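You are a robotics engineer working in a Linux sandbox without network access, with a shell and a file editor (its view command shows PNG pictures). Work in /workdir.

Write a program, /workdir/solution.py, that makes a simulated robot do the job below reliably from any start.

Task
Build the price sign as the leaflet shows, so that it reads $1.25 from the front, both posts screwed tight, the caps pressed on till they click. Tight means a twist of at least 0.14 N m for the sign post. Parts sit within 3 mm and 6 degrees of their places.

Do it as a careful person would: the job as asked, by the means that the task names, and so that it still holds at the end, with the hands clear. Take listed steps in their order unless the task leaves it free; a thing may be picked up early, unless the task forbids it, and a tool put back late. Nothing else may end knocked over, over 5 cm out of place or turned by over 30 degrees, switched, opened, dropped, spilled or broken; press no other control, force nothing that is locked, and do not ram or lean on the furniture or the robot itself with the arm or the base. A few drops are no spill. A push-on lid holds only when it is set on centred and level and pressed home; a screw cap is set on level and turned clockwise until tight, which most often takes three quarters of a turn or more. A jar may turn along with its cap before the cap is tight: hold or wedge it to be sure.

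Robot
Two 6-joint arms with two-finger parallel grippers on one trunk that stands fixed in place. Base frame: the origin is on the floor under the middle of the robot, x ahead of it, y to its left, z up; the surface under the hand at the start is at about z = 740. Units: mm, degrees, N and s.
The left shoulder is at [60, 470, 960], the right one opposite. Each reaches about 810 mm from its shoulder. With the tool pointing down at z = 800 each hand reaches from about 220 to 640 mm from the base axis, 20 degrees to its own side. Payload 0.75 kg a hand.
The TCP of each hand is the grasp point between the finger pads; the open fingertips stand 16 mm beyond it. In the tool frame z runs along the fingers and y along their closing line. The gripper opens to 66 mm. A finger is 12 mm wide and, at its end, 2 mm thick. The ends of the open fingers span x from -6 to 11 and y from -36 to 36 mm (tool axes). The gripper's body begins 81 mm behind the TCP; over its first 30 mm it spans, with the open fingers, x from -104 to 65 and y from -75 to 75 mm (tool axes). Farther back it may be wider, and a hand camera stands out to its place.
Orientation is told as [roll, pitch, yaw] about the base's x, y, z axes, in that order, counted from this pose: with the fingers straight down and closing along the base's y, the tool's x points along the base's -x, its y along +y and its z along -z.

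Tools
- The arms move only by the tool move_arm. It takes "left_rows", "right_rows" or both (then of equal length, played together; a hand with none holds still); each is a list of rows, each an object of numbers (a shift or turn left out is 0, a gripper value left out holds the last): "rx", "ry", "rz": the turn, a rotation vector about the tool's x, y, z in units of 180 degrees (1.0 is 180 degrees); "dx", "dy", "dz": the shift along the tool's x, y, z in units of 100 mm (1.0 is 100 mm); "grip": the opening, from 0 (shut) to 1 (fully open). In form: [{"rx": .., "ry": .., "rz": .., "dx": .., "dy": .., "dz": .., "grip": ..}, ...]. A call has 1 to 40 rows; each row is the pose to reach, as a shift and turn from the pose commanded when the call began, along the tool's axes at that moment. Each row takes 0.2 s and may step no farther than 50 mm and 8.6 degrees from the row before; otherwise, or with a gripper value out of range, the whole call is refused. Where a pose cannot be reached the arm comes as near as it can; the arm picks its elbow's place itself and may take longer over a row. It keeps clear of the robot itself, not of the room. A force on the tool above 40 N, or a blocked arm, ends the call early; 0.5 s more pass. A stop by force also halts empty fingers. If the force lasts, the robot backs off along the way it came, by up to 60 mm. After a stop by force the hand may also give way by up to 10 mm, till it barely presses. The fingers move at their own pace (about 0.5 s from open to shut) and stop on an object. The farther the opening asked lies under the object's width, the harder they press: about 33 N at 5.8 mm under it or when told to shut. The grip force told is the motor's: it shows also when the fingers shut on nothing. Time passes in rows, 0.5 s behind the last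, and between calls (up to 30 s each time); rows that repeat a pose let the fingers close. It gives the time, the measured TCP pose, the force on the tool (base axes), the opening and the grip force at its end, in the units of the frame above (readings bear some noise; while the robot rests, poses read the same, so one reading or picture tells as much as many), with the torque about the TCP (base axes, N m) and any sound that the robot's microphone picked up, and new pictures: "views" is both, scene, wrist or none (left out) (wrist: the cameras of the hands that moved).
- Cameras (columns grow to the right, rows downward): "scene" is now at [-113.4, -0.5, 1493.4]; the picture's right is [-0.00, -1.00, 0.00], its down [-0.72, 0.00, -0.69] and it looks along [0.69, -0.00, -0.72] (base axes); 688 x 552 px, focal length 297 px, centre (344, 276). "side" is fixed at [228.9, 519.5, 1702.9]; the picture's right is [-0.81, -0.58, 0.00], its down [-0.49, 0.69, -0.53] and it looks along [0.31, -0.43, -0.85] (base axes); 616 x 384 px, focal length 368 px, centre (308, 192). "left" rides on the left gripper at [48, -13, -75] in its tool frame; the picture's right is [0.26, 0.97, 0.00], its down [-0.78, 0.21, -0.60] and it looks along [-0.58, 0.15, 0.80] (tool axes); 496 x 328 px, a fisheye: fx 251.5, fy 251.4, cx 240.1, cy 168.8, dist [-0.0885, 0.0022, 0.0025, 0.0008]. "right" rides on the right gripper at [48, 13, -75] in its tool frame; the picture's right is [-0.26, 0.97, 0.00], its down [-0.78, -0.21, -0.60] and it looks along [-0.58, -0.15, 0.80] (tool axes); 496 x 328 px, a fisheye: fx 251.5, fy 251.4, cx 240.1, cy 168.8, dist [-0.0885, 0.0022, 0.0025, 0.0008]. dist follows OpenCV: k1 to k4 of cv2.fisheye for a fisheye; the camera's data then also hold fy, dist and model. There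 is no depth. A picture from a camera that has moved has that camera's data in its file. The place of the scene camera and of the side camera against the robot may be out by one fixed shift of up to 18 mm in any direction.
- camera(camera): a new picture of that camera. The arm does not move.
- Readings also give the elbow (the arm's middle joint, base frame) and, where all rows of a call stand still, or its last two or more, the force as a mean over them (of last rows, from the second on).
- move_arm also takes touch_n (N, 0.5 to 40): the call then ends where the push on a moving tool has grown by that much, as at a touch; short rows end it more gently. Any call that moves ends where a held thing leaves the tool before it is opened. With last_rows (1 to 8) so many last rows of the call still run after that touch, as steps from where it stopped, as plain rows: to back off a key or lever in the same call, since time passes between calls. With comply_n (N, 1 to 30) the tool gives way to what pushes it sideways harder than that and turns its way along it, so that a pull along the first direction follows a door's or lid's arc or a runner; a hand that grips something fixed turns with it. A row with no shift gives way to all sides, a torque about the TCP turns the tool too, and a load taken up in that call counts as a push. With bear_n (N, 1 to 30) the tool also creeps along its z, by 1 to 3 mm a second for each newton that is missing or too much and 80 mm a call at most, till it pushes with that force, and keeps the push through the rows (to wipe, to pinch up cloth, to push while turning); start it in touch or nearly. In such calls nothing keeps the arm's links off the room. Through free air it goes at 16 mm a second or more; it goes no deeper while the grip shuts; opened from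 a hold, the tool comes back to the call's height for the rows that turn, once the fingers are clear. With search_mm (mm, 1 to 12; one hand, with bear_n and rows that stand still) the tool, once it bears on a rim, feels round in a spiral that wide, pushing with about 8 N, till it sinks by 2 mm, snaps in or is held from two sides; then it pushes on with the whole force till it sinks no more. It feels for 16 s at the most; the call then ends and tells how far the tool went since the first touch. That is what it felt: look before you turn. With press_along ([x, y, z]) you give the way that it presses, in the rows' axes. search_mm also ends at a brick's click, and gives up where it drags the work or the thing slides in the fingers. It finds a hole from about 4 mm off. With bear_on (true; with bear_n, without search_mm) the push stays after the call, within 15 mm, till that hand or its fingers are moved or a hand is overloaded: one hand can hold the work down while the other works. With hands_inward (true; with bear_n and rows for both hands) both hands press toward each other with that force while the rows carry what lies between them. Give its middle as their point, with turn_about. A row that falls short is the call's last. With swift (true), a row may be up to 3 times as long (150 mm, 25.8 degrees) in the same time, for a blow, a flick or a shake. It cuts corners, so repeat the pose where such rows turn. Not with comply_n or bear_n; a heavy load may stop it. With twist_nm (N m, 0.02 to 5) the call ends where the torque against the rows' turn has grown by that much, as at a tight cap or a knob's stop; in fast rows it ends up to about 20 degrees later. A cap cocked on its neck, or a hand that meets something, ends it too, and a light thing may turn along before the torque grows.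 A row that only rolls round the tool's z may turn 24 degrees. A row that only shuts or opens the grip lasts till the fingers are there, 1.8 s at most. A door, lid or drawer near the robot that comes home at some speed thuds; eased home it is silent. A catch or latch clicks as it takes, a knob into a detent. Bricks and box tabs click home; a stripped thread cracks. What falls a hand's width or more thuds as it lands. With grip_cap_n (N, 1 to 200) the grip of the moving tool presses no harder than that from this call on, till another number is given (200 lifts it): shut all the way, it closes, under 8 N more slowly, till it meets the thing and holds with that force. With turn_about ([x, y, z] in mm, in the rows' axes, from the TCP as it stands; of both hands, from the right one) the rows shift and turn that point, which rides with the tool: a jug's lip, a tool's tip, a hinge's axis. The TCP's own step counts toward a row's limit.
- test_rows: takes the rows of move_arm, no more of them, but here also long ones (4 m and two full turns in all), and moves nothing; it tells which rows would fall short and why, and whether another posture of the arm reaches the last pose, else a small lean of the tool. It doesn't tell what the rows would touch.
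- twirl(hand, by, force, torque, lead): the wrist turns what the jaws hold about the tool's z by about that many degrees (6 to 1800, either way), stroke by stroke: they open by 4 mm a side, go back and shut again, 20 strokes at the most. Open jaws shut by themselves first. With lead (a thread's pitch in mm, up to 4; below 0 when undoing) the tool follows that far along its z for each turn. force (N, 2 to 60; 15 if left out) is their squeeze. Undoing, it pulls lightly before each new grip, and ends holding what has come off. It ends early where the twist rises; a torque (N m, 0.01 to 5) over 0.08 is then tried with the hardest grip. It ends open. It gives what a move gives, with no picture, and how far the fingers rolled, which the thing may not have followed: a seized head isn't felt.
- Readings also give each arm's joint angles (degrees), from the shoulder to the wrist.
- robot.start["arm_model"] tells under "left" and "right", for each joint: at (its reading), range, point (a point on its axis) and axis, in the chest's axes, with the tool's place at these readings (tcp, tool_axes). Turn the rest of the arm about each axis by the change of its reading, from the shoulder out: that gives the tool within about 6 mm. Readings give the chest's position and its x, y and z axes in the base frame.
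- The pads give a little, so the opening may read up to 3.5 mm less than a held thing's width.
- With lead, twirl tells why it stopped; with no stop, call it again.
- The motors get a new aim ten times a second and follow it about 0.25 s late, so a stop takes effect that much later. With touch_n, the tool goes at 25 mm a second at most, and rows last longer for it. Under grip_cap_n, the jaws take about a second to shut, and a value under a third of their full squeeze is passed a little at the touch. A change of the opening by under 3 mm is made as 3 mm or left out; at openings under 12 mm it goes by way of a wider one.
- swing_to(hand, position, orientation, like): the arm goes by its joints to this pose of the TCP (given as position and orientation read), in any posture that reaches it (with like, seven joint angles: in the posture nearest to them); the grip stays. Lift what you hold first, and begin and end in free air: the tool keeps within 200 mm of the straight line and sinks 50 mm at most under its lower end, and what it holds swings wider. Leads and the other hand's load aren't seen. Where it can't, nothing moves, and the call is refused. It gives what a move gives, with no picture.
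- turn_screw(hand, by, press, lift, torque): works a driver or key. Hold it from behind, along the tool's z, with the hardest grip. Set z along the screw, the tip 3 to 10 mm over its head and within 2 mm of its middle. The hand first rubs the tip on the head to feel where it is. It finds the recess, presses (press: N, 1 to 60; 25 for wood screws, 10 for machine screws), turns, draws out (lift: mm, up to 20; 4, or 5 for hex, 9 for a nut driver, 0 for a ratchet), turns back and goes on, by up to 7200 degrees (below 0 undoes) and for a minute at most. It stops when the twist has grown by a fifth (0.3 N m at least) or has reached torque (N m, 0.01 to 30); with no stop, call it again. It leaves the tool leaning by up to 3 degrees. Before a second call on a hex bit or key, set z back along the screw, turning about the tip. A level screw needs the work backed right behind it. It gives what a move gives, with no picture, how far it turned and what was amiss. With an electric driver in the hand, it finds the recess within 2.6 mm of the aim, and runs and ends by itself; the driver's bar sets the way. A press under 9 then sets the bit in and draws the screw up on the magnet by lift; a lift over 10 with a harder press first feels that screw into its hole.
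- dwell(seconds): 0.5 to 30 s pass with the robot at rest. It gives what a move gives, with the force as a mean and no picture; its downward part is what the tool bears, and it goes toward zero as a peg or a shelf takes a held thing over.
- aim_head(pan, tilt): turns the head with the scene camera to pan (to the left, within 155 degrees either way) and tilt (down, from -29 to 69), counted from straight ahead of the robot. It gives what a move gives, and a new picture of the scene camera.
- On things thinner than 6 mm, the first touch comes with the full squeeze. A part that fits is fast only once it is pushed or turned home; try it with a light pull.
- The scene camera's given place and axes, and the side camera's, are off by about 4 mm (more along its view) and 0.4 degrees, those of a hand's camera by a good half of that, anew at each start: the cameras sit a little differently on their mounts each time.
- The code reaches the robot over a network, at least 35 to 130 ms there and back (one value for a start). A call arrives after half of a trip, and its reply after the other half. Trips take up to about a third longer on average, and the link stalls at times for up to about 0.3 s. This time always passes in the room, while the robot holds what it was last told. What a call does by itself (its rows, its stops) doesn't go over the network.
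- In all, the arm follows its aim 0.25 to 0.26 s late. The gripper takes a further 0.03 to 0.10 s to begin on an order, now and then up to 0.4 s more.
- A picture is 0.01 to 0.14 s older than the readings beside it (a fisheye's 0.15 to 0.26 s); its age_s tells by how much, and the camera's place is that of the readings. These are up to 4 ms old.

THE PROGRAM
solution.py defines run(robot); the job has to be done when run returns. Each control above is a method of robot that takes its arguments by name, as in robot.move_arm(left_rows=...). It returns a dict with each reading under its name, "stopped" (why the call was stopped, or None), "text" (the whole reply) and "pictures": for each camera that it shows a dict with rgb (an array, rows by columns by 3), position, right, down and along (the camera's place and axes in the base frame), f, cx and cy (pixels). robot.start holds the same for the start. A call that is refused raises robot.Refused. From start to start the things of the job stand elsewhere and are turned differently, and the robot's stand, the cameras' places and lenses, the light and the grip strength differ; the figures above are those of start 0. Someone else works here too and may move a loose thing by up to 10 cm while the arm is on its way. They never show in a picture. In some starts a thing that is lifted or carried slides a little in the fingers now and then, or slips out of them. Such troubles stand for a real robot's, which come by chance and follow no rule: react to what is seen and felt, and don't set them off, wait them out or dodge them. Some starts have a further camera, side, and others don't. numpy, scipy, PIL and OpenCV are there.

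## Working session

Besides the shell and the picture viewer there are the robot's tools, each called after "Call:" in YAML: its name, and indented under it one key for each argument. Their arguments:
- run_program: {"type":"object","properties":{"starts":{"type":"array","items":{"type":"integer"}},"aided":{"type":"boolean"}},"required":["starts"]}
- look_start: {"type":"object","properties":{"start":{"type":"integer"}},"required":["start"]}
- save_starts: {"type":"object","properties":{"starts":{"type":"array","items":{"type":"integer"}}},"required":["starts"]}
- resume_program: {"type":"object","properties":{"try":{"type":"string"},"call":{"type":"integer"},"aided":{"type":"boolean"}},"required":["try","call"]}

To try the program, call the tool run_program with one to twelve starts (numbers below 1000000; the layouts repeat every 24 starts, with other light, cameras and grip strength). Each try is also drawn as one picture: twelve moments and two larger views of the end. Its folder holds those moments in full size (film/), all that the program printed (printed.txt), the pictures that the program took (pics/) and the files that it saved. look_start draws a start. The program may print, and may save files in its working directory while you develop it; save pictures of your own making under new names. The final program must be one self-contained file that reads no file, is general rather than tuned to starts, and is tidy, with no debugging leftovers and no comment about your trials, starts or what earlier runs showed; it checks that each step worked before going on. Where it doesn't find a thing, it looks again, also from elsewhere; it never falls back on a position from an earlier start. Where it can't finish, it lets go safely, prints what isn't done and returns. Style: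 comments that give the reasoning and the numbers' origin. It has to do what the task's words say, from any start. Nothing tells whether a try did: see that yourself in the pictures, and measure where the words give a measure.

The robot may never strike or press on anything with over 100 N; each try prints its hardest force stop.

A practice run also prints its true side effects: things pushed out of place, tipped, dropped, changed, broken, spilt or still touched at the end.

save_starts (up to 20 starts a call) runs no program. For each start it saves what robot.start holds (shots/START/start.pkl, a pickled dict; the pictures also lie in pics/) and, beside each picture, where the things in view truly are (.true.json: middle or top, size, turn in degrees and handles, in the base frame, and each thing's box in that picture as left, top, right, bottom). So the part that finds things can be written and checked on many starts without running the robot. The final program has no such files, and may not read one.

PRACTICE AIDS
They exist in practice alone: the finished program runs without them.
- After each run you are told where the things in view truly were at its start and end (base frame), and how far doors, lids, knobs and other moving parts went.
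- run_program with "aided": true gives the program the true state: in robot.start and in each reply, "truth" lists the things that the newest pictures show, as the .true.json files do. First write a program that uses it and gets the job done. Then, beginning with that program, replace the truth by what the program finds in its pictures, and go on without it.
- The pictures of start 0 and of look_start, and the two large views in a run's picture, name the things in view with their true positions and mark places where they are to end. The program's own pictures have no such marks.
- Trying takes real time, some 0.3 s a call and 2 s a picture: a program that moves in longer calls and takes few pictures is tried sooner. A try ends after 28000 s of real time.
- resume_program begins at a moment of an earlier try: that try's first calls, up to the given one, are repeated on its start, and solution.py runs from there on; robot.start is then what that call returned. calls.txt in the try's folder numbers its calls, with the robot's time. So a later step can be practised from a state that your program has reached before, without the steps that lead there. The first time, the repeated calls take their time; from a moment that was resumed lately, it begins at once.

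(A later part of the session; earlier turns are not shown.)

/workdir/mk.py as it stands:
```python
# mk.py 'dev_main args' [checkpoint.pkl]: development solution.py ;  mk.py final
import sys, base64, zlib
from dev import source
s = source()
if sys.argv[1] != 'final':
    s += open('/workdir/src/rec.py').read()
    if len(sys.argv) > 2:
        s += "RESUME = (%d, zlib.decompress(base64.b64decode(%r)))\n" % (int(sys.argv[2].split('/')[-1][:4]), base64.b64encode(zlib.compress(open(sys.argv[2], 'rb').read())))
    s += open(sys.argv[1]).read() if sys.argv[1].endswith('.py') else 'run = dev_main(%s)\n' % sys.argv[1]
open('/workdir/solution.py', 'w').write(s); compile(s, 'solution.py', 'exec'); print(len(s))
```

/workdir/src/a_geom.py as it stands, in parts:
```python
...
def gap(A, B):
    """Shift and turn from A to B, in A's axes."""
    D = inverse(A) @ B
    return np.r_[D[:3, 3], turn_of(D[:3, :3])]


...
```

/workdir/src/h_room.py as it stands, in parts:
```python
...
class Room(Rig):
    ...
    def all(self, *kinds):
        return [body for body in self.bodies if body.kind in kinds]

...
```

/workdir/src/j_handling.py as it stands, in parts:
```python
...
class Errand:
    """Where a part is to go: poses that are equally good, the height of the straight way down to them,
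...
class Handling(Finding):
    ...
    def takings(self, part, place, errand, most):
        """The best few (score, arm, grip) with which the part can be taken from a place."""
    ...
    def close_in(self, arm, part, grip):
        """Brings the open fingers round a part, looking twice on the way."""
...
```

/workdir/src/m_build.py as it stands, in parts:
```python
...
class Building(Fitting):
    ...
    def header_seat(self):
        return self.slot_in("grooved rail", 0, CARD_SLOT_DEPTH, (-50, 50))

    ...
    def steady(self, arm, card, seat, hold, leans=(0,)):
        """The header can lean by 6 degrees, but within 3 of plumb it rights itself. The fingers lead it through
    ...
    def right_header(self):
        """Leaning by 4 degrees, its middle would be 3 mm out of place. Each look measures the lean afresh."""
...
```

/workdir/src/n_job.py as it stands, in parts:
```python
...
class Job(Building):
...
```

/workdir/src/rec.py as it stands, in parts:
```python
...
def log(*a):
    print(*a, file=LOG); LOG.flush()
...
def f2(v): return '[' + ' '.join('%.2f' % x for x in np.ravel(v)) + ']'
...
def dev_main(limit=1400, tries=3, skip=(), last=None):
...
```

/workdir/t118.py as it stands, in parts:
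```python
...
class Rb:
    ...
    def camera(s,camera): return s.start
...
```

```bash
cd /workdir && cat src/l_fitting.py src/m_build.py src/n_job.py
```

```text
# ---------------------------------------------------------------------------
# Fitting a held part into its seat, watched by both hands' cameras.
# ---------------------------------------------------------------------------

class Seat:
    """A part's place on the thing that carries it. It begins to enter so many mm above that place,
    with the points of its underside that lie at these x."""

    def __init__(self, parent, point, entry, ends=(0.0,)):
        self.parent, self.place, self.entry, self.ends = parent, pose(point), entry, ends

    def pose(self, height=0.0):
        return self.parent.pose @ self.place @ pose(UP * height)

    def miss(self, part):
        return gap(self.pose(), part.pose)

    def heights(self, part):
        return carry(inverse(self.pose()) @ part.pose, [(x, 0, 0) for x in self.ends])[:, 2]

    def spin_like(self, place):
        self.place = self.place @ pose(R=rot_z(30 * round(yaw_of(inverse(self.pose()) @ place) / 30)))


# Where a watching hand has the thing that it watches, in its tool's frame: ahead of the open fingers.
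WATCHED_AT = ((25, 0, 80), (15, 0, 115), (0, 0, 160), (0, 0, 210), (-25, 0, 75))
# The aims (x, y, yaw) of one try after the other. The holes have 0.7 mm of play, and the pictures may be as far out.
DITHER = ((0, 0, 0), (0, 0, 0), (0.6, 0, 0), (-0.6, 0, 0), (0, 0.6, 0), (0, -0.6, 0), (0, 0, 0.3), (0, 0, -0.3),
          (1.2, 0, 0), (-1.2, 0, 0))

HOVER = 7.0  # mm over a rim from which a part is lined up; a move may miss by half of that
NUDGES = 3


class Fitting(Siting):
    def watch(self, worker, tools, point):
        """Stations the free hand where its camera sees a point across the working hand's line of sight."""
        arm = self.other(worker)
        postures = [q for q in (worker.aim(T, 1) for T in tools) if q is not None]
        busy = [solid for q in postures for solid in worker.solids(q, FULL_OPENING)]
        sight = unit((point - (tools[0] @ worker.camera.place)[:3, 3]) * (1, 1, 0))
        screens = busy + FIXTURES[:1] + [(body.shape, body.pose) for body in self.bodies if body is not worker.held]
        stations = [arm.q] + [arm.aim(pose(point, tool_axes(yaw, pitch)) @ pose(np.negative(at)), 1)
                              for yaw in range(0, 360, 15) for pitch in (20, 35, 50, 62) for at in WATCHED_AT]

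        def worth(q):
            camera = arm.pose_at(q) @ arm.camera.place
            ray = point - camera[:3, 3]
            if unit(ray) @ camera[:3, 2] < 0.8:
                return 0.0
            # It should look down a little, to see the rims of holes; staying put saves a move.
            return ((0.15 + abs(np.cross(sight, unit(ray * (1, 1, 0)))[2])) * ramp(-unit(ray)[2], -0.2, 0.4) / length(ray)
                    * (1.1 if q is arm.q else 1))

        obstacles, blocked = self.obstacles(arm, other_arm=False), 0
        for q in sorted((q for q in stations if reserve(q) > 3), key=worth, reverse=True):
            eye = (arm.pose_at(q) @ arm.camera.place)[:3, 3]
            near = point + 16 * unit(eye - point)
            if (self.room(arm, q, obstacles, 25) < 25 or clearance(arm.solids(q), busy, 30) < 30
                    or any(shape.hides(carry(inverse(T), eye), carry(inverse(T), [near]), 2)[0] for shape, T in screens)):
                continue
            if q is arm.q:
                return
            # If the working arm bars the way to one station after another, it is passed more closely.
            path = blocked < 8 and self.route(arm, q, blocked < 3)
            if path:
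                if self.follow(arm, path, 200 if blocked < 3 else 100, FULL_OPENING):
                    raise Stuck("the %s arm was stopped on its way" % arm.hand)
                return
            blocked += 1
        self.make_room(worker, postures)

    def bring(self, arm, seat, watched=(0, 0, 0), lean=pose()):
        """Carries the held part to just above its seat; watched is the point of it that the other hand looks at."""
        def goal(height):
            return self.tool_for(arm, seat.pose(seat.entry) @ lean @ pose(UP * height))

        def room(height):
            q = arm.aim(goal(height))
            return -99.0 if reserve(q) < -5 else self.room(arm, q, obstacles, 16) - height / 50

        # A long move may end 10 mm off, so it ends where the part has most room: for a tile, over its neighbour.
        obstacles = self.obstacles(arm, other_arm=False)
        height = max((14, 22, 40, 60, 78), key=room)
        self.travel(arm, goal(height), onward=height)
        self.watch(arm, [goal(10), goal(-min(seat.entry, 15) * (lean[2, 2] > 0.99))], carry(seat.pose(seat.entry), watched))
        self.check_seat(arm, seat)
        if height > 22:  # it has to pass close by its neighbours
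            self.steer(arm, goal(height - 4), 2.0, 1.5)
        self.slide(arm, goal(HOVER), 50)
        if length(gap(arm.pose, goal(HOVER))[:3]) > 12:
            raise Stuck("the %s ran into something" % arm.held.kind)

    def check_seat(self, arm, seat, jolted=True):
        self.check_hold(arm, self.other(arm), jolted=jolted)
        if seat.parent.missing:
            raise Stuck("the %s is not where it was" % seat.parent.kind)

    def enter(self, arm, seat, rim, depth, lean=pose(), deeper=0.0):
        """Lowers the held part past the rim that is so high above its place, to so many mm below that.
        The arm is so soft that a miss presses with a few newtons only. From above, a part that stands before the
        mouth looks much like one that is a little way in; with deeper, it has to prove it by going on that far."""
        part = arm.held
        for aside in DITHER:
            def mouth():
                return seat.pose(rim) @ standing(*aside, z=0)

            def goal(height, shift=(0, 0, 0)):
                return self.tool_for(arm, mouth() @ standing(*shift, z=height) @ lean)

            for looks in range(3):
                self.check_seat(arm, seat, jolted=looks == 0)
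                if self.steer(arm, goal(HOVER), 3.0, 1.0, 1):
                    break
            self.slide(arm, goal(HOVER / 2), 30)
            self.slide(arm, goal(-depth), 20, free=False)
            for nudges in range(NUDGES + 1):
                self.check_seat(arm, seat)
                if depth < deeper and seat.heights(part).max() < rim - depth / 2:
                    depth = deeper
                    self.slide(arm, goal(-depth), 25, free=False)
                    self.check_seat(arm, seat)
                miss = gap(mouth(), part.pose @ inverse(lean))
                if seat.heights(part).max() < rim - depth / 2 and length(miss[:2]) < 3.5:
                    return
                if nudges == NUDGES or length(miss[:3]) > 5:
                    break
                if part.kind.endswith("tile") and miss[2] < -0.6:
                    miss[1] = 0  # its low corner is in: a push against the slot's wall would only jam it
                # Moves scatter by about a millimetre. But slid over the rim, on past the mouth, the part drops in
                # as it passes; a newton aside overcomes the rubbing of a newton or two downward.
                way = -unit(miss[:2])
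                beyond = (*(way - miss[:2] / 2), -1.5 * miss[5])
                path = [arm.aim(goal(height, beyond)) for height in (miss[2] - 2, -depth)]
                if any(q is None for q in path):
                    break
                self.follow(arm, path, 12, push=mouth()[:3, :2] @ way - UP, free=False)
            self.slide(arm, goal(HOVER), 40, free=False)
        raise Stuck("the %s does not go in" % part.kind)

    def leave(self, arm, seat, opening, back):
        part = arm.held
        self.relax(arm)
        self.let_go(arm, opening)
        self.rest_in(part, seat)
        self.back_off(arm, back)

    def rest_in(self, part, seat):
        """The part has been let go in its seat, where it may have stuck on the way down."""
        self.belief.put(part, seat.parent, seat.place, sigmas((0.6, 0.6, 3.0), (1.5, 1.5, 0 if part.kind in ROUND else 1.0)))
        self.belief.loosen(self.base, on_table(self.base, 0.3, 0.15))

    def is_home(self, part, seat):
        """Looks whether a part is all the way down in its seat, whose walls then keep it within the 3 mm and
        6 degrees that are allowed."""
        self.confirm(part, *self.arms.values())
        miss, heights = seat.miss(part), seat.heights(part)
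        return length(miss[:2]) < 5 and -5 < heights.min() and heights.max() < 2.0 and length(miss[3:5]) < 8

    def press(self, arm, force):
        """Pushes straight down where the hand is, harder and harder. Tells whether something clicked."""
        clicks = self.clicks
        for newtons in np.arange(6, force + 1, 5):
            stopped = self.follow(arm, [arm.q], 50, push=-newtons * UP, free=False) or self.play(arm, [arm.command] * 2)
            if stopped or self.clicks > clicks:
                break
        self.relax(arm)
        return self.clicks > clicks

    def press_on(self, part, x, force):
        """Presses on a part's top with the fingertips; on a dome they stand apart, so as not to slide off."""
        top, gape = part.shape.high[2], 8 * (part.kind == "cap")
        pokes = [Grip((x, 0, top), yaw, pitch, FINGERTIP, 0, gape, pitch / 15) for yaw in COMPASS for pitch in (0, 15, 30)]
        options = [(self.ease_of_taking(arm, part, part.pose, poke), arm, poke)
                   for arm in self.arms.values() for poke in pokes]
        options = [(ease - poke.cost, arm, poke) for ease, arm, poke in options if ease is not None]
        if not options:
            raise Stuck("no hand can press on the %s" % part.kind)
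        _, arm, poke = max(options, key=lambda option: option[0])

        def goal(back):
            return part.pose @ poke.place @ pose((0, 0, -back))

        self.approach(arm, goal, (35, 20), 30)
        self.confirm(part, arm)
        self.slide(arm, goal(5), 50, gape)
        self.steer(arm, goal(3), 1.0, 1.0, 3)
        self.slide(arm, goal(-1), 25, free=False)
        clicked = self.press(arm, force)
        self.belief.loosen(part, np.diag(sigmas((0.3, 0.3, 3.0), (1.0, 1.0, 0.0)) ** 2))
        self.back_off(arm, 35)
        self.grip(arm, FULL_OPENING)
        self.watch(arm, [arm.pose], carry(part.pose, (x, 0, top / 2)))
        return clicked

    def settle(self, part, seat):
        """Makes sure that a part has gone all the way down, pressing on its higher end if it has not."""
        forces = [6, 12]
        while not self.is_home(part, seat):
            if not forces:
                raise Stuck("the %s does not sit in its place" % part.kind)
            self.press_on(part, 0.7 * seat.ends[seat.heights(part).argmax()], forces.pop(0))
        self.fix_in(part, seat)

    def fix_in(self, part, seat):
        tilts = (0.3, 0.1, 0.2) if part.kind.endswith("rail") else (1.5, 0.5, 0.5)  # flat things can lean in their slots
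        self.belief.pin(part, seat.place, sigmas((0.4, 0.4, 0.2), tilts))


# ---------------------------------------------------------------------------
# The leaflet's steps. Each can be called again after a mishap and goes on from what has been done.
# ---------------------------------------------------------------------------

POST_SEAT, POST_LOOSE = 16.2, 5.1  # the foot's height when screwed down, and how much higher it stands before
TILE_SLOT_DEPTH, CARD_SLOT_DEPTH = 14.0, 11.0
ROLL_FROM, ROLL_TO = 160.0, -164.0  # the left wrist's range for a clockwise stroke
THREAD = 1440.0  # degrees from the first turn to the seat
TIGHT = 0.23  # N m; with the joints' friction a loose post reads up to 0.21, a tight one 0.27 and more
CAGE = 8.0  # an opening that leaves a card 2 mm on either side


class Building(Fitting):
    def __init__(self, robot):
        super().__init__(robot)
        self.base, self.tiles = None, {}
        self.chosen, self.turned, self.snapped = {}, collections.Counter(), {}

    def pick(self, kind, x):
        """Which of two equal parts goes to the stud at x: until one has been taken, the nearer that stands ready."""
        if (kind, x) not in self.chosen or self.chosen[kind, x].parent is None:
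            self.chosen[kind, x] = min((body for body in self.all(kind) if body.parent is None), key=lambda body: (
                body.lost, not upright(body.pose), length(gap(self.base.pose, body.pose)[:2])))
        return self.chosen[kind, x]

    def fetch_for(self, part, seat, errand):
        arm, grip, place = self.fetch(part, errand, footprint(self.base))
        seat.spin_like(place)
        return arm, grip

    def roll(self, arm, to, **options):
        """Rolls the wrist alone to a joint angle."""
        by = ROLL_SIGN[arm.hand] * (to - arm.q[5])
        count = int(abs(by) / 22) + 1
        return self.play(arm, [arm.command @ pose(R=rot_z(by * (i + 1) / count)) for i in range(count)], **options)

    def wind_back(self, arm, seat, hold):
        """Spins a post's seat, so that a tool at hold on the post has a whole stroke ahead of it."""
        q = arm.aim(seat.pose(POST_LOOSE) @ hold)
        if q is None:
            raise Stuck("the stud is out of reach")
        seat.place = seat.place @ pose(R=rot_z(-ROLL_SIGN[arm.hand] * (ROLL_FROM - q[5])))

    def post_seat(self, x):
        return Seat(self.base, (x, STUD_Y, POST_SEAT), STUD_TOP - POST_SEAT)

    def mount_post(self, x):
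        post, seat, arm, grip = self.pick("post", x), self.post_seat(x), self.left, GRIPS["post"][0]
        if post.parent is self.base:
            self.wind_back(arm, seat, grip.place)
            post.place = pose(post.place[:3, 3], seat.place[:3, :3])
            self.close_in(arm, post, grip)
        else:
            if arm.held is None and not self.riders(self.base):
                self.place_base(self.base)  # every look tells more about the arm's reach
            errand = Errand(spun("post", seat.pose(POST_LOOSE)), 35, ("left",), lambda grip: grip.pitch == 0)
            arm, grip = self.fetch_for(post, seat, errand)
            self.wind_back(arm, seat, inverse(post.place))
            self.bring(arm, seat)
            self.enter(arm, seat, seat.entry, 5, deeper=seat.entry - POST_LOOSE + 1)
            self.turned[post] = 0
        self.screw_down(arm, post, seat, grip)

    def screw_down(self, arm, post, seat, grip):
        """Strokes of the wrist, until the twist rises where the thread should end, and at once again in a new grip."""
        stops = 0
        for _ in range(16):
            if arm.held is None:
                self.clasp(arm, grip, "post")
                arm.held, arm.hold = post, grip
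                self.belief.attach(post, arm)
            # A post that is off the wrist's axis would be levered; it is taken anew instead.
            if length(post.place[:2, 2]) < np.radians(2.0) and length(carry(post.place, UP * 50)[:2]) < 2.5:
                start, stopped = arm.q[5], self.roll(arm, ROLL_TO, twist_nm=0.1)
                firm = arm.opening > grip.width - 6  # it may have rolled out of the pads
< truncated lines 285-287 >
...     stops = (stops if stroke < 90 else 0) + 1 if firm and "torque" in (stopped or "") else 0
            self.relax(arm)
            height = np.clip(seat.miss(post)[2], 0, POST_LOOSE)
            self.let_go(arm, grip.opening)
            self.belief.put(post, self.base, seat.place @ pose(UP * height), sigmas((0.25, 0.25, 1.0), (0.3, 0.3, 0)))
            self.belief.loosen(self.base, on_table(self.base, 0.4, 0.2))
            if stops >= (2 if self.turned[post] > THREAD - 300 else 4) or self.turned[post] > 2 * THREAD:
                break
            self.roll(arm, ROLL_FROM)
            self.confirm(post, arm, self.other(arm))
            self.steer(arm, post.pose @ grip.place, 1.0, 1.0)
        self.back_off(arm, 80)  # if it is not down, the tightening will tell

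    def tighten(self, x):
        """The pads slip on the post's middle at about the twist that is asked; on its foot they bear twice that."""
        post, tried = self.pick("post", x), []
        for _ in range(3):
            arm, grip = self.foot_grip(post, tried)
            tried.append(grip.yaw)
            self.close_in(arm, post, grip)
            hold = inverse(post.pose) @ arm.pose

            def sweep(*angles):
                return [arm.aim(post.pose @ pose(R=rot_z(-angle)) @ hold) for angle in angles]

            self.clasp(arm, grip, "post's foot")
            self.follow(arm, sweep(*range(4, 29, 4)), 50, free=False)
            tight = self.reply[arm.hand + "_torque"][2] > TIGHT and arm.opening > grip.width - 5
            self.relax(arm)
            self.grip(arm, grip.opening)
            self.belief.loosen(self.base, on_table(self.base, 3.0, 1.5))
            self.back_off(arm, 65)
            self.confirm(post, arm)
            if tight and post.place[2, 3] < POST_SEAT + 2:
                self.belief.pin(post, self.post_seat(x).place, sigmas(0.2, (0.1, 0.1, 0)))
                return
        self.mount_post(x)
        raise Stuck("the post does not get tight")

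    def foot_grip(self, post, tried):
        """The joints' friction, which shows in the twist, differs with the posture; so each try takes a new one."""
        options = []
        for arm, yaw, pitch in itertools.product(self.arms.values(), range(0, 360, 15), (45, 52, 59)):
            grip = Grip((0, 0, 24), yaw, pitch, 3, 26, 22, 0)
            tools = [post.pose @ pose(R=rot_z(-angle)) @ grip.place for angle in (0, 15, 30)]
            ease = self.ease(arm, tools, self.obstacles(arm, [post], other_arm=False), grip.opening, post)
            if ease is not None and self.ease_of_taking(arm, post, post.pose, grip) is not None:
                used = sum(abs(wrap(yaw - old)) < 25 for old in tried)
                options.append((ease - abs(arm.aim(tools[1], 1)[3]) / 40 - 2 * used, arm, grip))
        if not options:
            raise Stuck("no hand reaches the post's foot")
        return max(options, key=lambda option: option[0])[1:]

    def rail_task(self, kind):
        rest = POST_FOOT if kind == "tile rail" else POST_SHOULDER
        seat = Seat(self.base, (0, STUD_Y, POST_SEAT + rest), POST_TOP - rest, (-STUD_X, STUD_X))
        return seat, Errand(spun(kind, seat.pose()), seat.entry + 22, suits=lambda grip: abs(grip.point[0]) <= 20)

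    def gather_rail(self, kind):
        """Brings a far rail within reach while there is still room to move it."""
        rail, errand = self.all(kind)[0], self.rail_task(kind)[1]
        for _ in range(2):
            if isinstance(rail.parent, Arm) or self.plan(rail, errand) is None:
                self.relocate(rail, footprint(self.base), errand)

    def placed(self, part, seat):
        """Whether a part that an earlier try has left in its seat is home; if not, it is taken out again."""
        if part.parent is not seat.parent:
            return False
        seat.spin_like(part.pose)
        self.peer(seat.pose()[:3, 3], [])
        home = self.is_home(part, seat)
        if home:
            self.fix_in(part, seat)
        return home

    def hang_rail(self, kind):
        rail, (seat, errand) = self.all(kind)[0], self.rail_task(kind)
        if self.placed(rail, seat):
            return
        arm, grip = self.fetch_for(rail, seat, errand)
        # The holding hand's camera sees the end that lies ahead of it; the other hand watches the end behind.
        self.bring(arm, seat, (STUD_X * np.sign(grip.place[0, 0]), 0, 0))
        self.enter(arm, seat, seat.entry, 5)
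        if kind == "tile rail":
            shoulder = POST_SHOULDER - POST_FOOT
            self.slide(arm, self.tool_for(arm, seat.pose(shoulder + HOVER)), 40, free=False)
            self.enter(arm, seat, shoulder, 5)
        self.slide(arm, self.tool_for(arm, seat.pose(-1.5)), 40, free=False)
        self.leave(arm, seat, grip.opening, 45)
        self.settle(rail, seat)

    def slot_in(self, kind, x, depth, ends=(0.0,)):
        """A seat in a rail that faces the front, whichever way round the rail hangs."""
        rail = self.all(kind)[0]
        seat = Seat(rail, (x, 0, RAIL_HEIGHT[kind] - depth), depth, ends)
        seat.place = pose(R=rot_z(180 * round(yaw_of(rail.place) / 180))) @ seat.place
        return seat

    def slot_tile(self, sign, x):
        tile, seat = self.tiles[sign], self.slot_in("tile rail", x, TILE_SLOT_DEPTH)
        if self.placed(tile, seat):
            return
        # The slot is only 1 mm longer than the tile, so a corner goes in first, a little short of the slot's end.
        # The lean also keeps a finger off the tile on the left; in the last slot, more would put the other on the post.
        lean = pose((-0.3, -0.3, 0), rot_y(2 if x == SLOT_X[-1] else 4))
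        arm, grip = self.fetch_for(tile, seat, Errand([seat.pose(seat.entry - 3) @ lean], 26, ("right",), play=0))
        self.bring(arm, seat, lean=lean)
        self.enter(arm, seat, seat.entry, 7, lean)
        self.leave(arm, seat, grip.width + 4, 35)
        self.settle(tile, seat)

    def press_cap(self, x):
        cap, rest = self.pick("cap", x), POST_SHOULDER + RAIL_HEIGHT["grooved rail"]
        seat = Seat(self.pick("post", x), (0, 0, rest), POST_TOP - rest)
        if cap.parent is not seat.parent:
            arm, grip = self.fetch_for(cap, seat, Errand(spun("cap", seat.pose(1)), 32))
            self.bring(arm, seat)
            self.enter(arm, seat, seat.entry, 4)
            clicks = self.clicks
            self.slide(arm, self.tool_for(arm, seat.pose(1.5)), 25, free=False)
            self.press(arm, 36)
            self.snapped[cap] = self.clicks > clicks
            self.leave(arm, seat, grip.opening, 40)
        # The cap may have slid up between the pads; on its top the fingers can press as hard as the arm may.
        for _ in range(2):
            self.snapped[cap] = self.snapped[cap] or self.press_on(cap, 0, 51)
        # One that is down after these pushes has clicked unheard.
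        seat.spin_like(cap.pose)
        if not self.is_home(cap, seat) and not self.snapped[cap]:
            raise Stuck("the cap does not click on")

    def header_seat(self):
        return self.slot_in("grooved rail", 0, CARD_SLOT_DEPTH, (-50, 50))

    def slot_header(self):
        card, seat = self.all("header card")[0], self.header_seat()
        if self.placed(card, seat):
            return
        arm, grip = self.fetch_for(card, seat, Errand([seat.pose(3)], 25))
        self.bring(arm, seat, (50 * np.sign(grip.place[0, 0]), 0, 0))
        self.enter(arm, seat, seat.entry, 6, deeper=seat.entry)
        self.relax(arm)
        hold = inverse(card.place)
        self.let_go(arm, CAGE)
        self.steady(arm, card, seat, hold)
        self.settle(card, seat)

    def steady(self, arm, card, seat, hold, leans=(0,)):
        """The header can lean by 6 degrees, but within 3 of plumb it rights itself. The fingers lead it through
        these leans and keep it at the last till it is at rest."""
        self.rest_in(card, seat)
        self.grip(arm, CAGE)
        for lean in leans:
            self.steer(arm, seat.pose() @ pose(R=rot_x(lean - gap(self.base.pose, seat.pose())[3])) @ hold, 1.0, 1.0)
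        self.call("dwell", seconds=1.0)
        self.grip(arm, 24)
        self.back_off(arm, 40)

    def right_header(self):
        """Leaning by 4 degrees, its middle would be 3 mm out of place. Each look measures the lean afresh."""
        card, seat, tried = self.all("header card")[0], self.header_seat(), []
        for tries in range(4):
            self.fix_in(card, seat)
            self.belief.loosen(card, spread_about(pose(UP * CARD_SLOT_DEPTH / 2), sigmas(0.1, (3.0, 0.1, 0.1))))
            if self.peer(carry(card.pose, (0, 0, 40)), tried).get(card, 0.0) < SEEN:
                self.confirm(card, *self.arms.values())
            lean = gap(self.base.pose, card.pose)[3]
            if abs(lean) < 3.0:
                return self.fix_in(card, seat)
            takings = self.takings(card, card.pose, Errand([], 0), 3)
            if not takings or tries == 3:
                raise Stuck("the header card leans")
            _, arm, grip = takings[0]
            self.close_in(arm, card, grip)
            # The rail may be tilted in its holes too. Led past the play of slots and fingers, the card levers it level.
            self.steady(arm, card, seat, grip.place, (-5 * np.sign(lean), 0))

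    def slot_foot_card(self):
        """Upright over this slot the gripper's bar would meet the header. So the card goes in leaning forward,
        as far as the slot's mouth lets it; then the front finger tips it up, and it drops."""
        card, lean, depth = self.all("foot card")[0], pose(R=rot_x(18.5)), 3.5
        seat = Seat(self.base, (0, FOOT_SLOT_Y, BASE_TOP - CARD_SLOT_DEPTH), CARD_SLOT_DEPTH)
        if self.placed(card, seat):
            return
        arm, _ = self.fetch_for(card, seat, Errand([seat.pose(seat.entry - depth) @ lean], 25))
        self.bring(arm, seat, lean=lean)
        self.enter(arm, seat, seat.entry, depth, lean)
        # Opened to 13 mm and leaning by 26 degrees, the front tip pushes 1 mm past upright and the rear finger is clear.
        tips = carry(inverse(card.place), (PAD_MIDDLE, 0, FINGERTIP))[2]
        tipped = self.tool_for(arm, seat.pose(seat.entry - 2.5) @ pose((0, 4.8, tips), rot_x(26)) @ pose(-tips * UP))
        arm.held = None
        self.rest_in(card, seat)
        self.slide(arm, tipped, 20, 13, free=False)
        self.back_off(arm, 40)
        self.grip(arm, FULL_OPENING)
        self.settle(card, seat)


# ---------------------------------------------------------------------------
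# The job: the steps in the leaflet's order, each tried again after a mishap.
# ---------------------------------------------------------------------------

KIT = ("rack", "stand", "base", "tile rail", "grooved rail", "cap", "cap", "post", "post")
TRIES = 6


class Job(Building):
    @property
    def mishaps(self):
        """Besides a failed step or a refused call, a fit to a poor picture may break down in its arithmetic."""
        return Stuck, self.robot.Refused, ValueError, cv2.error

    def steps(self):
        yield "finding the parts", self.survey
        yield "bringing the base within reach", lambda: self.place_base(self.base)
        for side, x in (("right", STUD_X), ("left", -STUD_X)):
            yield "screwing on the %s post" % side, functools.partial(self.mount_post, x)
        for side, x in (("right", STUD_X), ("left", -STUD_X)):
            yield "tightening the %s post" % side, functools.partial(self.tighten, x)
        yield "the tile rail", functools.partial(self.hang_rail, "tile rail")
        yield "bringing the grooved rail within reach", functools.partial(self.gather_rail, "grooved rail")
        for sign, x in zip(PRICE, SLOT_X):
            yield "the tile '%s'" % sign, functools.partial(self.slot_tile, sign, x)
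        yield "the grooved rail", functools.partial(self.hang_rail, "grooved rail")
        for side, x in (("right", STUD_X), ("left", -STUD_X)):
            yield "the %s cap" % side, functools.partial(self.press_cap, x)
        yield "the header card", self.slot_header
        yield "setting the header upright", self.right_header
        yield "the foot card", self.slot_foot_card
        yield "a last look at the header", self.right_header

    def survey(self):
        if self.base is None:
            for arm in self.arms.values():
                self.swing(arm, REST[arm.hand])
                self.calibrate_camera(arm)
            self.call("aim_head", pan=0, tilt=48)
            for kind in KIT:
                self.expect(kind)
            self.base = self.all("base")[0]
        self.find(24)
        lost = sorted({body.kind for body in self.bodies if body.lost})
        if lost:
            raise Stuck("not found: " + ", ".join(lost))
        self.tiles, self.surveyed = self.read_tiles(self.all("rack")[0]), True

    def get_clear(self):
        """After a mishap: notes what has slipped out, and takes both hands away from what they were at."""
        for arm in self.arms.values():
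            if arm.held is not None and not self.holds(arm):
                part, arm.held = arm.held, None
                self.belief.attach(part, None)
                part.lost = True
            if arm.held is not None:
                self.lift(arm)
            elif self.room(arm, arm.q, self.obstacles(arm, other_arm=False), 15) < 15:
                self.back_off(arm, 60)

    def attempt(self, name, step):
        """Does a step, after a mishap again from a new look at everything. Tells whether it is done."""
        for tries in range(TRIES):
            try:
                if tries:
                    self.get_clear()
                    self.look(*self.arms.values())
                if self.base is not None:
                    self.views = self.views if tries else []
                    self.find(14 if tries else 5)
                step()
                return True
            except self.mishaps as trouble:
                print("%s: %s" % (name, trouble))
        return False

    def finish(self):
        """Sets what is still held down on a free spot of the table and takes the hands clear."""
        for arm, _ in itertools.product(self.arms.values(), range(3)):
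            try:
                self.get_clear()
                if arm.held is not None:
                    self.relocate(arm.held, footprint(self.base))
                self.withdraw(arm)
            except self.mishaps as trouble:
                print("clearing the %s hand: %s" % (arm.hand, trouble))

    def work(self):
        steps = list(self.steps())
        try:
            while steps and self.attempt(*steps[0]):
                steps.pop(0)
        finally:
            self.finish()
            print("Not done: " + ", ".join(name for name, _ in steps) if steps else "The sign is built and reads " + PRICE)


def run(robot):
    Job(robot).work()
```

```bash
cd /workdir && cp -r src bak/src035b && cat > bak/ex_poke.py <<'EOF'

def tilts(self, tag):
    r = self.robot.camera(camera='scene')
    log('TILTS', tag, '#%d' % self.robot.n, [(t['name'], t['centre'], t['tilt']) for t in r.get('truth') or [] if t['name'] in ('header card', 'grooved rail')],
        'est', f2(gap(self.base.pose, self.all('header card')[0].pose)))
_steps0 = Job.steps
def steps(self):
    yield from _steps0(self)
    def poke(lean):
        tilts(self, 'before poke')
        card, seat = self.all("header card")[0], self.header_seat()
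        _, arm, grip = self.takings(card, card.pose, Errand([], 0), 3)[0]
        self.close_in(arm, card, grip)
        self.steady(arm, card, seat, grip.place, (lean,))
        tilts(self, 'after poke %d' % lean)
    def right():
        self.right_header(); tilts(self, 'after righting')
    for lean in (9, -9):
        yield 'poke %d' % lean, functools.partial(poke, lean)
        yield 'righting %d' % lean, right
Job.steps = steps
run = dev_main(limit=3200, tries=6)
EOF
python mk.py bak/ex_poke.py && cat src/j_handling.py
```

```text
158681
# ---------------------------------------------------------------------------
# Handling: choosing a grip that serves at both ends of a move, taking, and setting down.
# ---------------------------------------------------------------------------

COMPASS = range(0, 360, 30)


class Grip:
    """The tool's pose in a part's frame: point lies between the pads, depth mm from the TCP toward the tips."""

    def __init__(self, point, yaw, pitch, depth, width, gape, cost, lean=0.0):
        self.point, self.yaw, self.pitch, self.width, self.cost = np.array(point, float), yaw, pitch, width, cost
        self.opening = width + gape
        self.place = pose(point, tool_axes(yaw, pitch)) @ pose((-PAD_MIDDLE, 0, -depth))
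        # Leaning is for the approach alone; the shutting fingers set the part square again.
        self.approach = pose(point, tool_axes(yaw, pitch) @ rot_x(lean)) @ pose((-PAD_MIDDLE, 0, -depth))


def rail_grips():
    """Near its ends the hand may also lean about the rail, which reaches some 40 mm farther."""
    return [Grip((x, 0, 11 + abs(lean) / 4.5), yaw, pitch, depth, 21, 20 - abs(lean) / 3,
                 abs(x) / 30 + abs(pitch) / 25 + (pitch < 0) + depth / 3 + abs(lean) / 4, lean)
            for x in (0, -20, 20, -50, 50, -80, 80) for yaw in (0, 180)
            for pitch in (0, 15, 30, 45, 58, -15, -30, -45) for depth in (9, 12)
            for lean in ((0, -7, 7, -13, 13) if abs(x) == 80 and depth == 9 else (0,))]


def tile_grips(width):
    """By the edges from the front: only a tool that points forward reaches the rack's back row."""
    return [Grip((0, 0, 66), 90, pitch, 10.5, width, 11, abs(pitch - 44) / 6) for pitch in range(26, 57, 6)]


def card_grips(height, xs, pitches):
    """By the faces. The stand is at the end of the arm's reach, but a leaning hand pries at the card in its slot."""
    return [Grip((x, 0, height), yaw, pitch, 8, 4, 18, abs(x) / 30 + abs(pitch) / 30 + abs(lean), lean)
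            for x in xs for yaw in (0, 180) for pitch in pitches for lean in (0, -2, 2, -3.5, 3.5, -5, 5, -7, 7)]


GRIPS = {
    # Upright, the post's axis is the wrist's, so that a roll of the wrist screws it in.
    "post": [Grip((2, 0, 93) @ rot_z(-yaw) * (-1, -1, 1), yaw, 0, 0, 12.6, 26, 0) for yaw in COMPASS]
    + [Grip((0, 0, 78), yaw, pitch, 4, 12.6, 26, 1 + abs(pitch) / 30 + (pitch < 0))
       for yaw in COMPASS for pitch in (25, 45, 60, 75, -45, -60, -75)]
    # A fallen one is taken near its centre of weight, 43 mm from its foot, with the fingertips short of the table.
    + [Grip((0, 0, z), 90 - 90 * way, way * pitch, depth, 12.6, 18, depth / 2 + (pitch > 90))
       for z, depth in ((60, 10.5), (85, 12.5)) for way in (1, -1) for pitch in (50, 58, 66, 74, 82, 95, 110, 125, 140)],
    "cap": [Grip((0, 0, 7), yaw, pitch, depth, 20, 20, pitch / 15 + depth / 3)
            for yaw in COMPASS for pitch in (0, 15, 30, 45) for depth in (12, 14)],
    "tile rail": rail_grips(),
    "grooved rail": rail_grips(),
    "tile": tile_grips(36),
    "point tile": tile_grips(20),
    "header card": card_grips(71, (0, -25, 25), range(-45, 46, 15)),
    "foot card": card_grips(43, (0,), (0,)),
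}


class Errand:
    """Where a part is to go: poses that are equally good, the height of the straight way down to them,
    the hands that may bring it, and the grips that suit."""

    def __init__(self, places, rise, hands=HANDS, suits=lambda grip: True, play=8.0):
        self.places, self.rise, self.hands, self.suits, self.play = places, rise, hands, suits, play


def spun(kind, place):
    """The poses in which a part looks the same."""
    turns = COMPASS if kind in ROUND else (0, 180) if kind.endswith("rail") else (0,)
    return [place @ pose(R=rot_z(angle)) for angle in turns]


def stands(part):
    """Whether it can stand on the table by itself, as tiles and cards cannot."""
    return not part.kind.endswith(("tile", "card"))


def stand_off(shape, grip):
    """How far back along its fingers the tool must be to have them 20 mm clear of the part."""
    points = carry(inverse(grip.place), shape.skin)
    return FINGERTIP + 20 - min(points[np.abs(points[:, 0]) < 25, 2].min(), 0)


def state_of(place):
    return np.array([*place[:2, 3], yaw_of(place)])


def footprint(body):
    """Points of a thing's outline on the table."""
    return carry(body.pose, body.shape.skin)[:, :2]


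class Handling(Finding):
    def ease(self, arm, tools, obstacles, opening, part):
        """How comfortable these tool poses are (larger is better), or None if one is not possible.
        A part that cannot be set down in a better place may use up the margins, at a price."""
        least_reserve, least_room = (0, 1.0) if stands(part) else (-5, -1.5)
        postures = []
        for T in tools:
            postures.append(arm.aim(T, 1))
            if reserve(postures[-1]) < least_reserve or np.abs(postures[-1] - postures[0]).max() > 70:
                return None
        room, spare = 16.0, min(20, *map(reserve, postures))
        for q, T in zip(postures, tools):
            solids = arm.solids(q, opening, T)
            if above_table(solids[:2]) < 1.2 or above_table(solids[2:]) < 10:
                return None
            # The fingers' place is known best, so they may come closest.
            room = min(room, clearance(solids[2:], obstacles, room + 4) - 4, clearance(solids[:2], obstacles, room))
            if room < least_room:
                return None
        return room / 5 + spare / 6 + 3 * min(room - 1, 0) + min(spare, 0) - 3 * (room < 1 or spare < 0)

    def ease_of_taking(self, arm, part, place, grip):
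        tool = place @ grip.approach
        tools = [tool, tool @ pose((0, 0, -stand_off(part.shape, grip))), shifted(tool, 25 * UP)]
        return self.ease(arm, tools, self.obstacles(arm, [part], other_arm=False), grip.opening, part)

    def easiest_place(self, arm, part, grip, errand):
        obstacles, best = self.obstacles(arm, [part], other_arm=False), (None, None)
        for place in errand.places:
            tool = place @ grip.place
            tools = [tool, shifted(tool, errand.rise * UP), tool @ pose((0, 0, -stand_off(part.shape, grip) + 15))]
            ease = self.ease(arm, tools, obstacles, grip.width + errand.play, part)
            if ease is not None:
                # Of equally easy poses the one that leaves the wrist near the middle of its range.
                ease -= abs(arm.aim(tool, 1)[5]) / 200 if part.kind in ROUND else 0
                best = max(best, (ease, place), key=lambda pair: -99 if pair[0] is None else pair[0])
        return best

    def takings(self, part, place, errand, most):
        """The best few (score, arm, grip) with which the part can be taken from a place."""
        found = []
        for grip in sorted(filter(errand.suits, GRIPS[part.kind]), key=lambda grip: grip.cost):
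            if len(found) >= most and grip.cost > 6.6 - sorted(score for score, _, _ in found)[-most]:
                break  # no ease can make up for this cost
            for hand in errand.hands:
                ease = self.ease_of_taking(self.arms[hand], part, place, grip)
                if ease is not None:
                    roll = self.arms[hand].aim(place @ grip.approach, 1)[5]
                    found.append((ease - grip.cost - abs(roll) / 150, self.arms[hand], grip))
        return sorted(found, key=lambda item: -item[0])

    def choose(self, part, errand, takings, tries=4):
        """The (arm, grip, place) that is best over both ends, or None."""
        found = []
        for score, arm, grip in takings:
            ease, place = self.easiest_place(arm, part, grip, errand)
            if ease is not None:
                found.append((score + ease, arm, grip, place))
                if len(found) >= tries:
                    break
        return max(found, key=lambda item: item[0])[1:] if found else None

    def spots(self, part, rest, keep_clear):
        """Free places on the table for a part that rests so; those first from which it is easily brought to the base."""
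        toward = np.array((380, 400) if part.kind in ROUND else (300, -20))
        others = [footprint(body) for body in self.bodies if body is not part and body.parent is None]
        taken = cKDTree(np.vstack(others + [keep_clear]))
        # A post is laid across the left arm's reach, where the hand can lean far along it.
        yaws = range(-90, 90, 15) if part.kind not in ROUND else (0,) if upright(rest) else (75, 255)
        grid = itertools.product(range(240, 580, 20), range(-360, 620, 20), yaws)
        outline, berth = carry(rest, part.shape.skin[::3]), 55 if part.kind in ROUND else 28
        for x, y, yaw in sorted(grid, key=lambda spot: length(spot[:2] - toward)):
            points = carry(standing(x, y, yaw), outline)[:, :2]
            if points[:, 0].min() > 215 and points[:, 1].min() > -400 and taken.query(points)[0].min() > berth:
                yield standing(x, y, yaw) @ rest

    def parking(self, part, takings, spots, then):
        """The (arm, grip, place) for the first of the spots that suits the errand that follows, else for any."""
        fallback = None
        for spot in itertools.islice(spots, 150):
            step = self.choose(part, Errand(spun(part.kind, spot), 30, play=20), takings, 2)
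            if step and (then is None or self.choose(part, then, self.takings(part, spot, then, 2), 1)):
                return step
            fallback = fallback or step
        return fallback

    def relocate(self, part, keep_clear, then=None):
        """Stands a part on a free spot. A fallen post that cannot be stood up from where it lies is laid elsewhere."""
        takings = self.ways_to_take(part, Errand([], 0), 12)[:30]
        step = self.parking(part, takings, self.spots(part, pose(), keep_clear), then)
        if step is None and not upright(part.pose):
            step = self.parking(part, takings, self.spots(part, FALLEN, keep_clear), None)
        if step is None:
            raise Stuck("the %s cannot be moved from where it is" % part.kind)
        arm, grip, place = step
        self.take(arm, part, grip)
        self.set_down(arm, grip, place)

    def ways_to_take(self, part, errand, most):
        if part.missing:
            raise Stuck("the %s is not found" % part.kind)
        if isinstance(part.parent, Arm):
            arm = part.parent
            return [(0.0, arm, arm.hold)] if arm.hand in errand.hands and errand.suits(arm.hold) else []
        return self.takings(part, part.pose, errand, most)

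    def plan(self, part, errand):
        return self.choose(part, errand, self.ways_to_take(part, errand, 4))

    def fetch(self, part, errand, keep_clear):
        """Takes a part in a grip that suits the errand, if need be after setting it down within reach."""
        for _ in range(4):
            step = self.plan(part, errand)
            if step:
                self.take(step[0], part, step[1])
                return step
            if not stands(part):
                break
            self.relocate(part, keep_clear, errand)
        raise Stuck("no grip on the %s suits" % part.kind)

    def steer(self, arm, goal, shift, angle, tries=2):
        """Small moves until the tool is within so many mm and degrees of a pose. Tells whether it was so at once."""
        for done in range(tries):
            miss = gap(arm.pose, goal)
            if length(miss[:3]) < shift and length(miss[3:]) < angle:
                return done == 0
            self.slide(arm, goal, 40)
        return False

    def confirm(self, part, *arms):
        if self.look(*arms).get(part, 0.0) < SEEN:
            # The next look is to search more widely.
            self.belief.loosen(part, self.slack(part))
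            part.checked = False
            raise Stuck("the %s is not where it was" % part.kind)

    def approach(self, arm, goal, distances, opening=None):
        """Travels to the first of these distances from which goal(distance) can be reached, and gives it."""
        for distance in distances:
            if reserve(arm.aim(goal(distance))) > -3:
                break
        self.travel(arm, goal(distance), opening, distance)
        return distance

    def close_in(self, arm, part, grip):
        """Brings the open fingers round a part, looking twice on the way."""
        away = stand_off(part.shape, grip)

        def goal(back=0.0):
            return part.pose @ grip.approach @ pose((0, 0, -back))

        self.approach(arm, goal, (away + 15, away, away - 10), FULL_OPENING)
        self.confirm(part, arm)
        self.slide(arm, goal(away - 12), 70, grip.opening)
        self.confirm(part, arm)
        self.steer(arm, goal(away - 12), 2.0, 2.0)
        if self.slide(arm, goal(), 50):
            raise Stuck("the fingers ran into something at the %s" % part.kind)
        self.steer(arm, goal(), 1.2, 1.2)

    def clasp(self, arm, grip, what):
        self.grip(arm, 0)
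        if not grip.width - 3.5 < arm.opening < grip.width + 2:
            shut = arm.opening
            self.grip(arm, grip.opening)
            raise Stuck("the fingers shut to %.1f mm on the %s" % (shut, what))

    def take(self, arm, part, grip):
        if arm.held is not part:
            self.close_in(arm, part, grip)
            self.clasp(arm, grip, part.kind)
            self.belief.attach(part, arm)
            arm.held, arm.hold = part, grip
            self.square_up(arm, grip)
            self.lift(arm)
        self.check_hold(arm)

    def lift(self, arm):
        """Lifts the held part straight up, till it is clear of what it stood in or hung on."""
        part, obstacles = arm.held, self.obstacles(arm, other_arm=False)
        clear = (h for h in range(25, 140, 10) if clearance([(part.shape, shifted(part.pose, h * UP))], obstacles, 4) >= 4)
        height = next(clear, 25)
        for share in (1.0, 0.75, 0.55):
            path = self.line(arm, shifted(arm.pose, share * height * UP))
            if path:
                return self.follow(arm, path, 50, free=False)

    def square_up(self, arm, grip):
        """The pads have centred the part and turned its faces to theirs."""
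        part = arm.held
        seat = part.place @ grip.place
        ideal = pose((seat[0, 3], 0, seat[2, 3]), rot_y(turn_of(seat[:3, :3])[1])) @ inverse(grip.place)
        self.belief.put(part, arm, ideal, np.zeros(6))
        self.belief.loosen(part, spread_about(grip.place, sigmas((1.2, 0.4, 1.2), (0.7, 2.0, 0.7)) * flushness(part)))

    def holds(self, arm):
        """Fingers that are not shut still have the part, if only by an end or a corner."""
        return arm.held is not None and arm.opening > 0.8

    def check_hold(self, arm, *eyes, jolted=True):
        if not self.holds(arm):
            raise Stuck("the %s has slipped out" % arm.held.kind)
        if upright(arm.held.pose):  # a level post in the fingers shows too little of its outline
            self.belief.loosen(arm.held, self.slack(arm.held) / (9 if jolted else 60))
            self.confirm(arm.held, arm, *eyes)

    def tool_for(self, arm, place):
        """The tool's pose that brings the held part to a place."""
        return place @ inverse(arm.held.place)

    def let_go(self, arm, opening):
        part, arm.held = arm.held, None
        self.grip(arm, opening)
        self.belief.attach(part, None, sigmas(1.0, 1.0))

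    def back_off(self, arm, by):
        """Draws the hand back along its fingers, or more steeply if that would bring it near a standing post."""
        posts = [(POST_BERTH[False], post.pose) for post in self.all("post")
                 if post.parent is None and length((post.pose - arm.pose)[:2, 3]) > 25]
        needed = clearance(arm.solids(), posts, 6) - 1
        for share, steepness in itertools.product((1.0, 0.7, 0.4), (0, 1, 9)):
            path = self.line(arm, shifted(arm.pose, by * share * unit(steepness * UP - arm.pose[:3, 2])))
            if path and all(clearance(arm.solids(q), posts, 6) >= needed for q in path):
                return self.follow(arm, path, 80)

    def set_down(self, arm, grip, place):
        part = arm.held
        self.travel(arm, self.tool_for(arm, shifted(place, 25 * UP)))
        self.check_hold(arm)
        self.slide(arm, self.tool_for(arm, shifted(place, 5 * UP)), 50)
        self.slide(arm, self.tool_for(arm, shifted(place, -1.5 * UP)), 25, free=False)
        self.let_go(arm, grip.opening)
        self.lay(part, resting(part.pose), 3.5, 1.5)
        self.back_off(arm, stand_off(part.shape, grip))
        self.confirm(part, arm)
```

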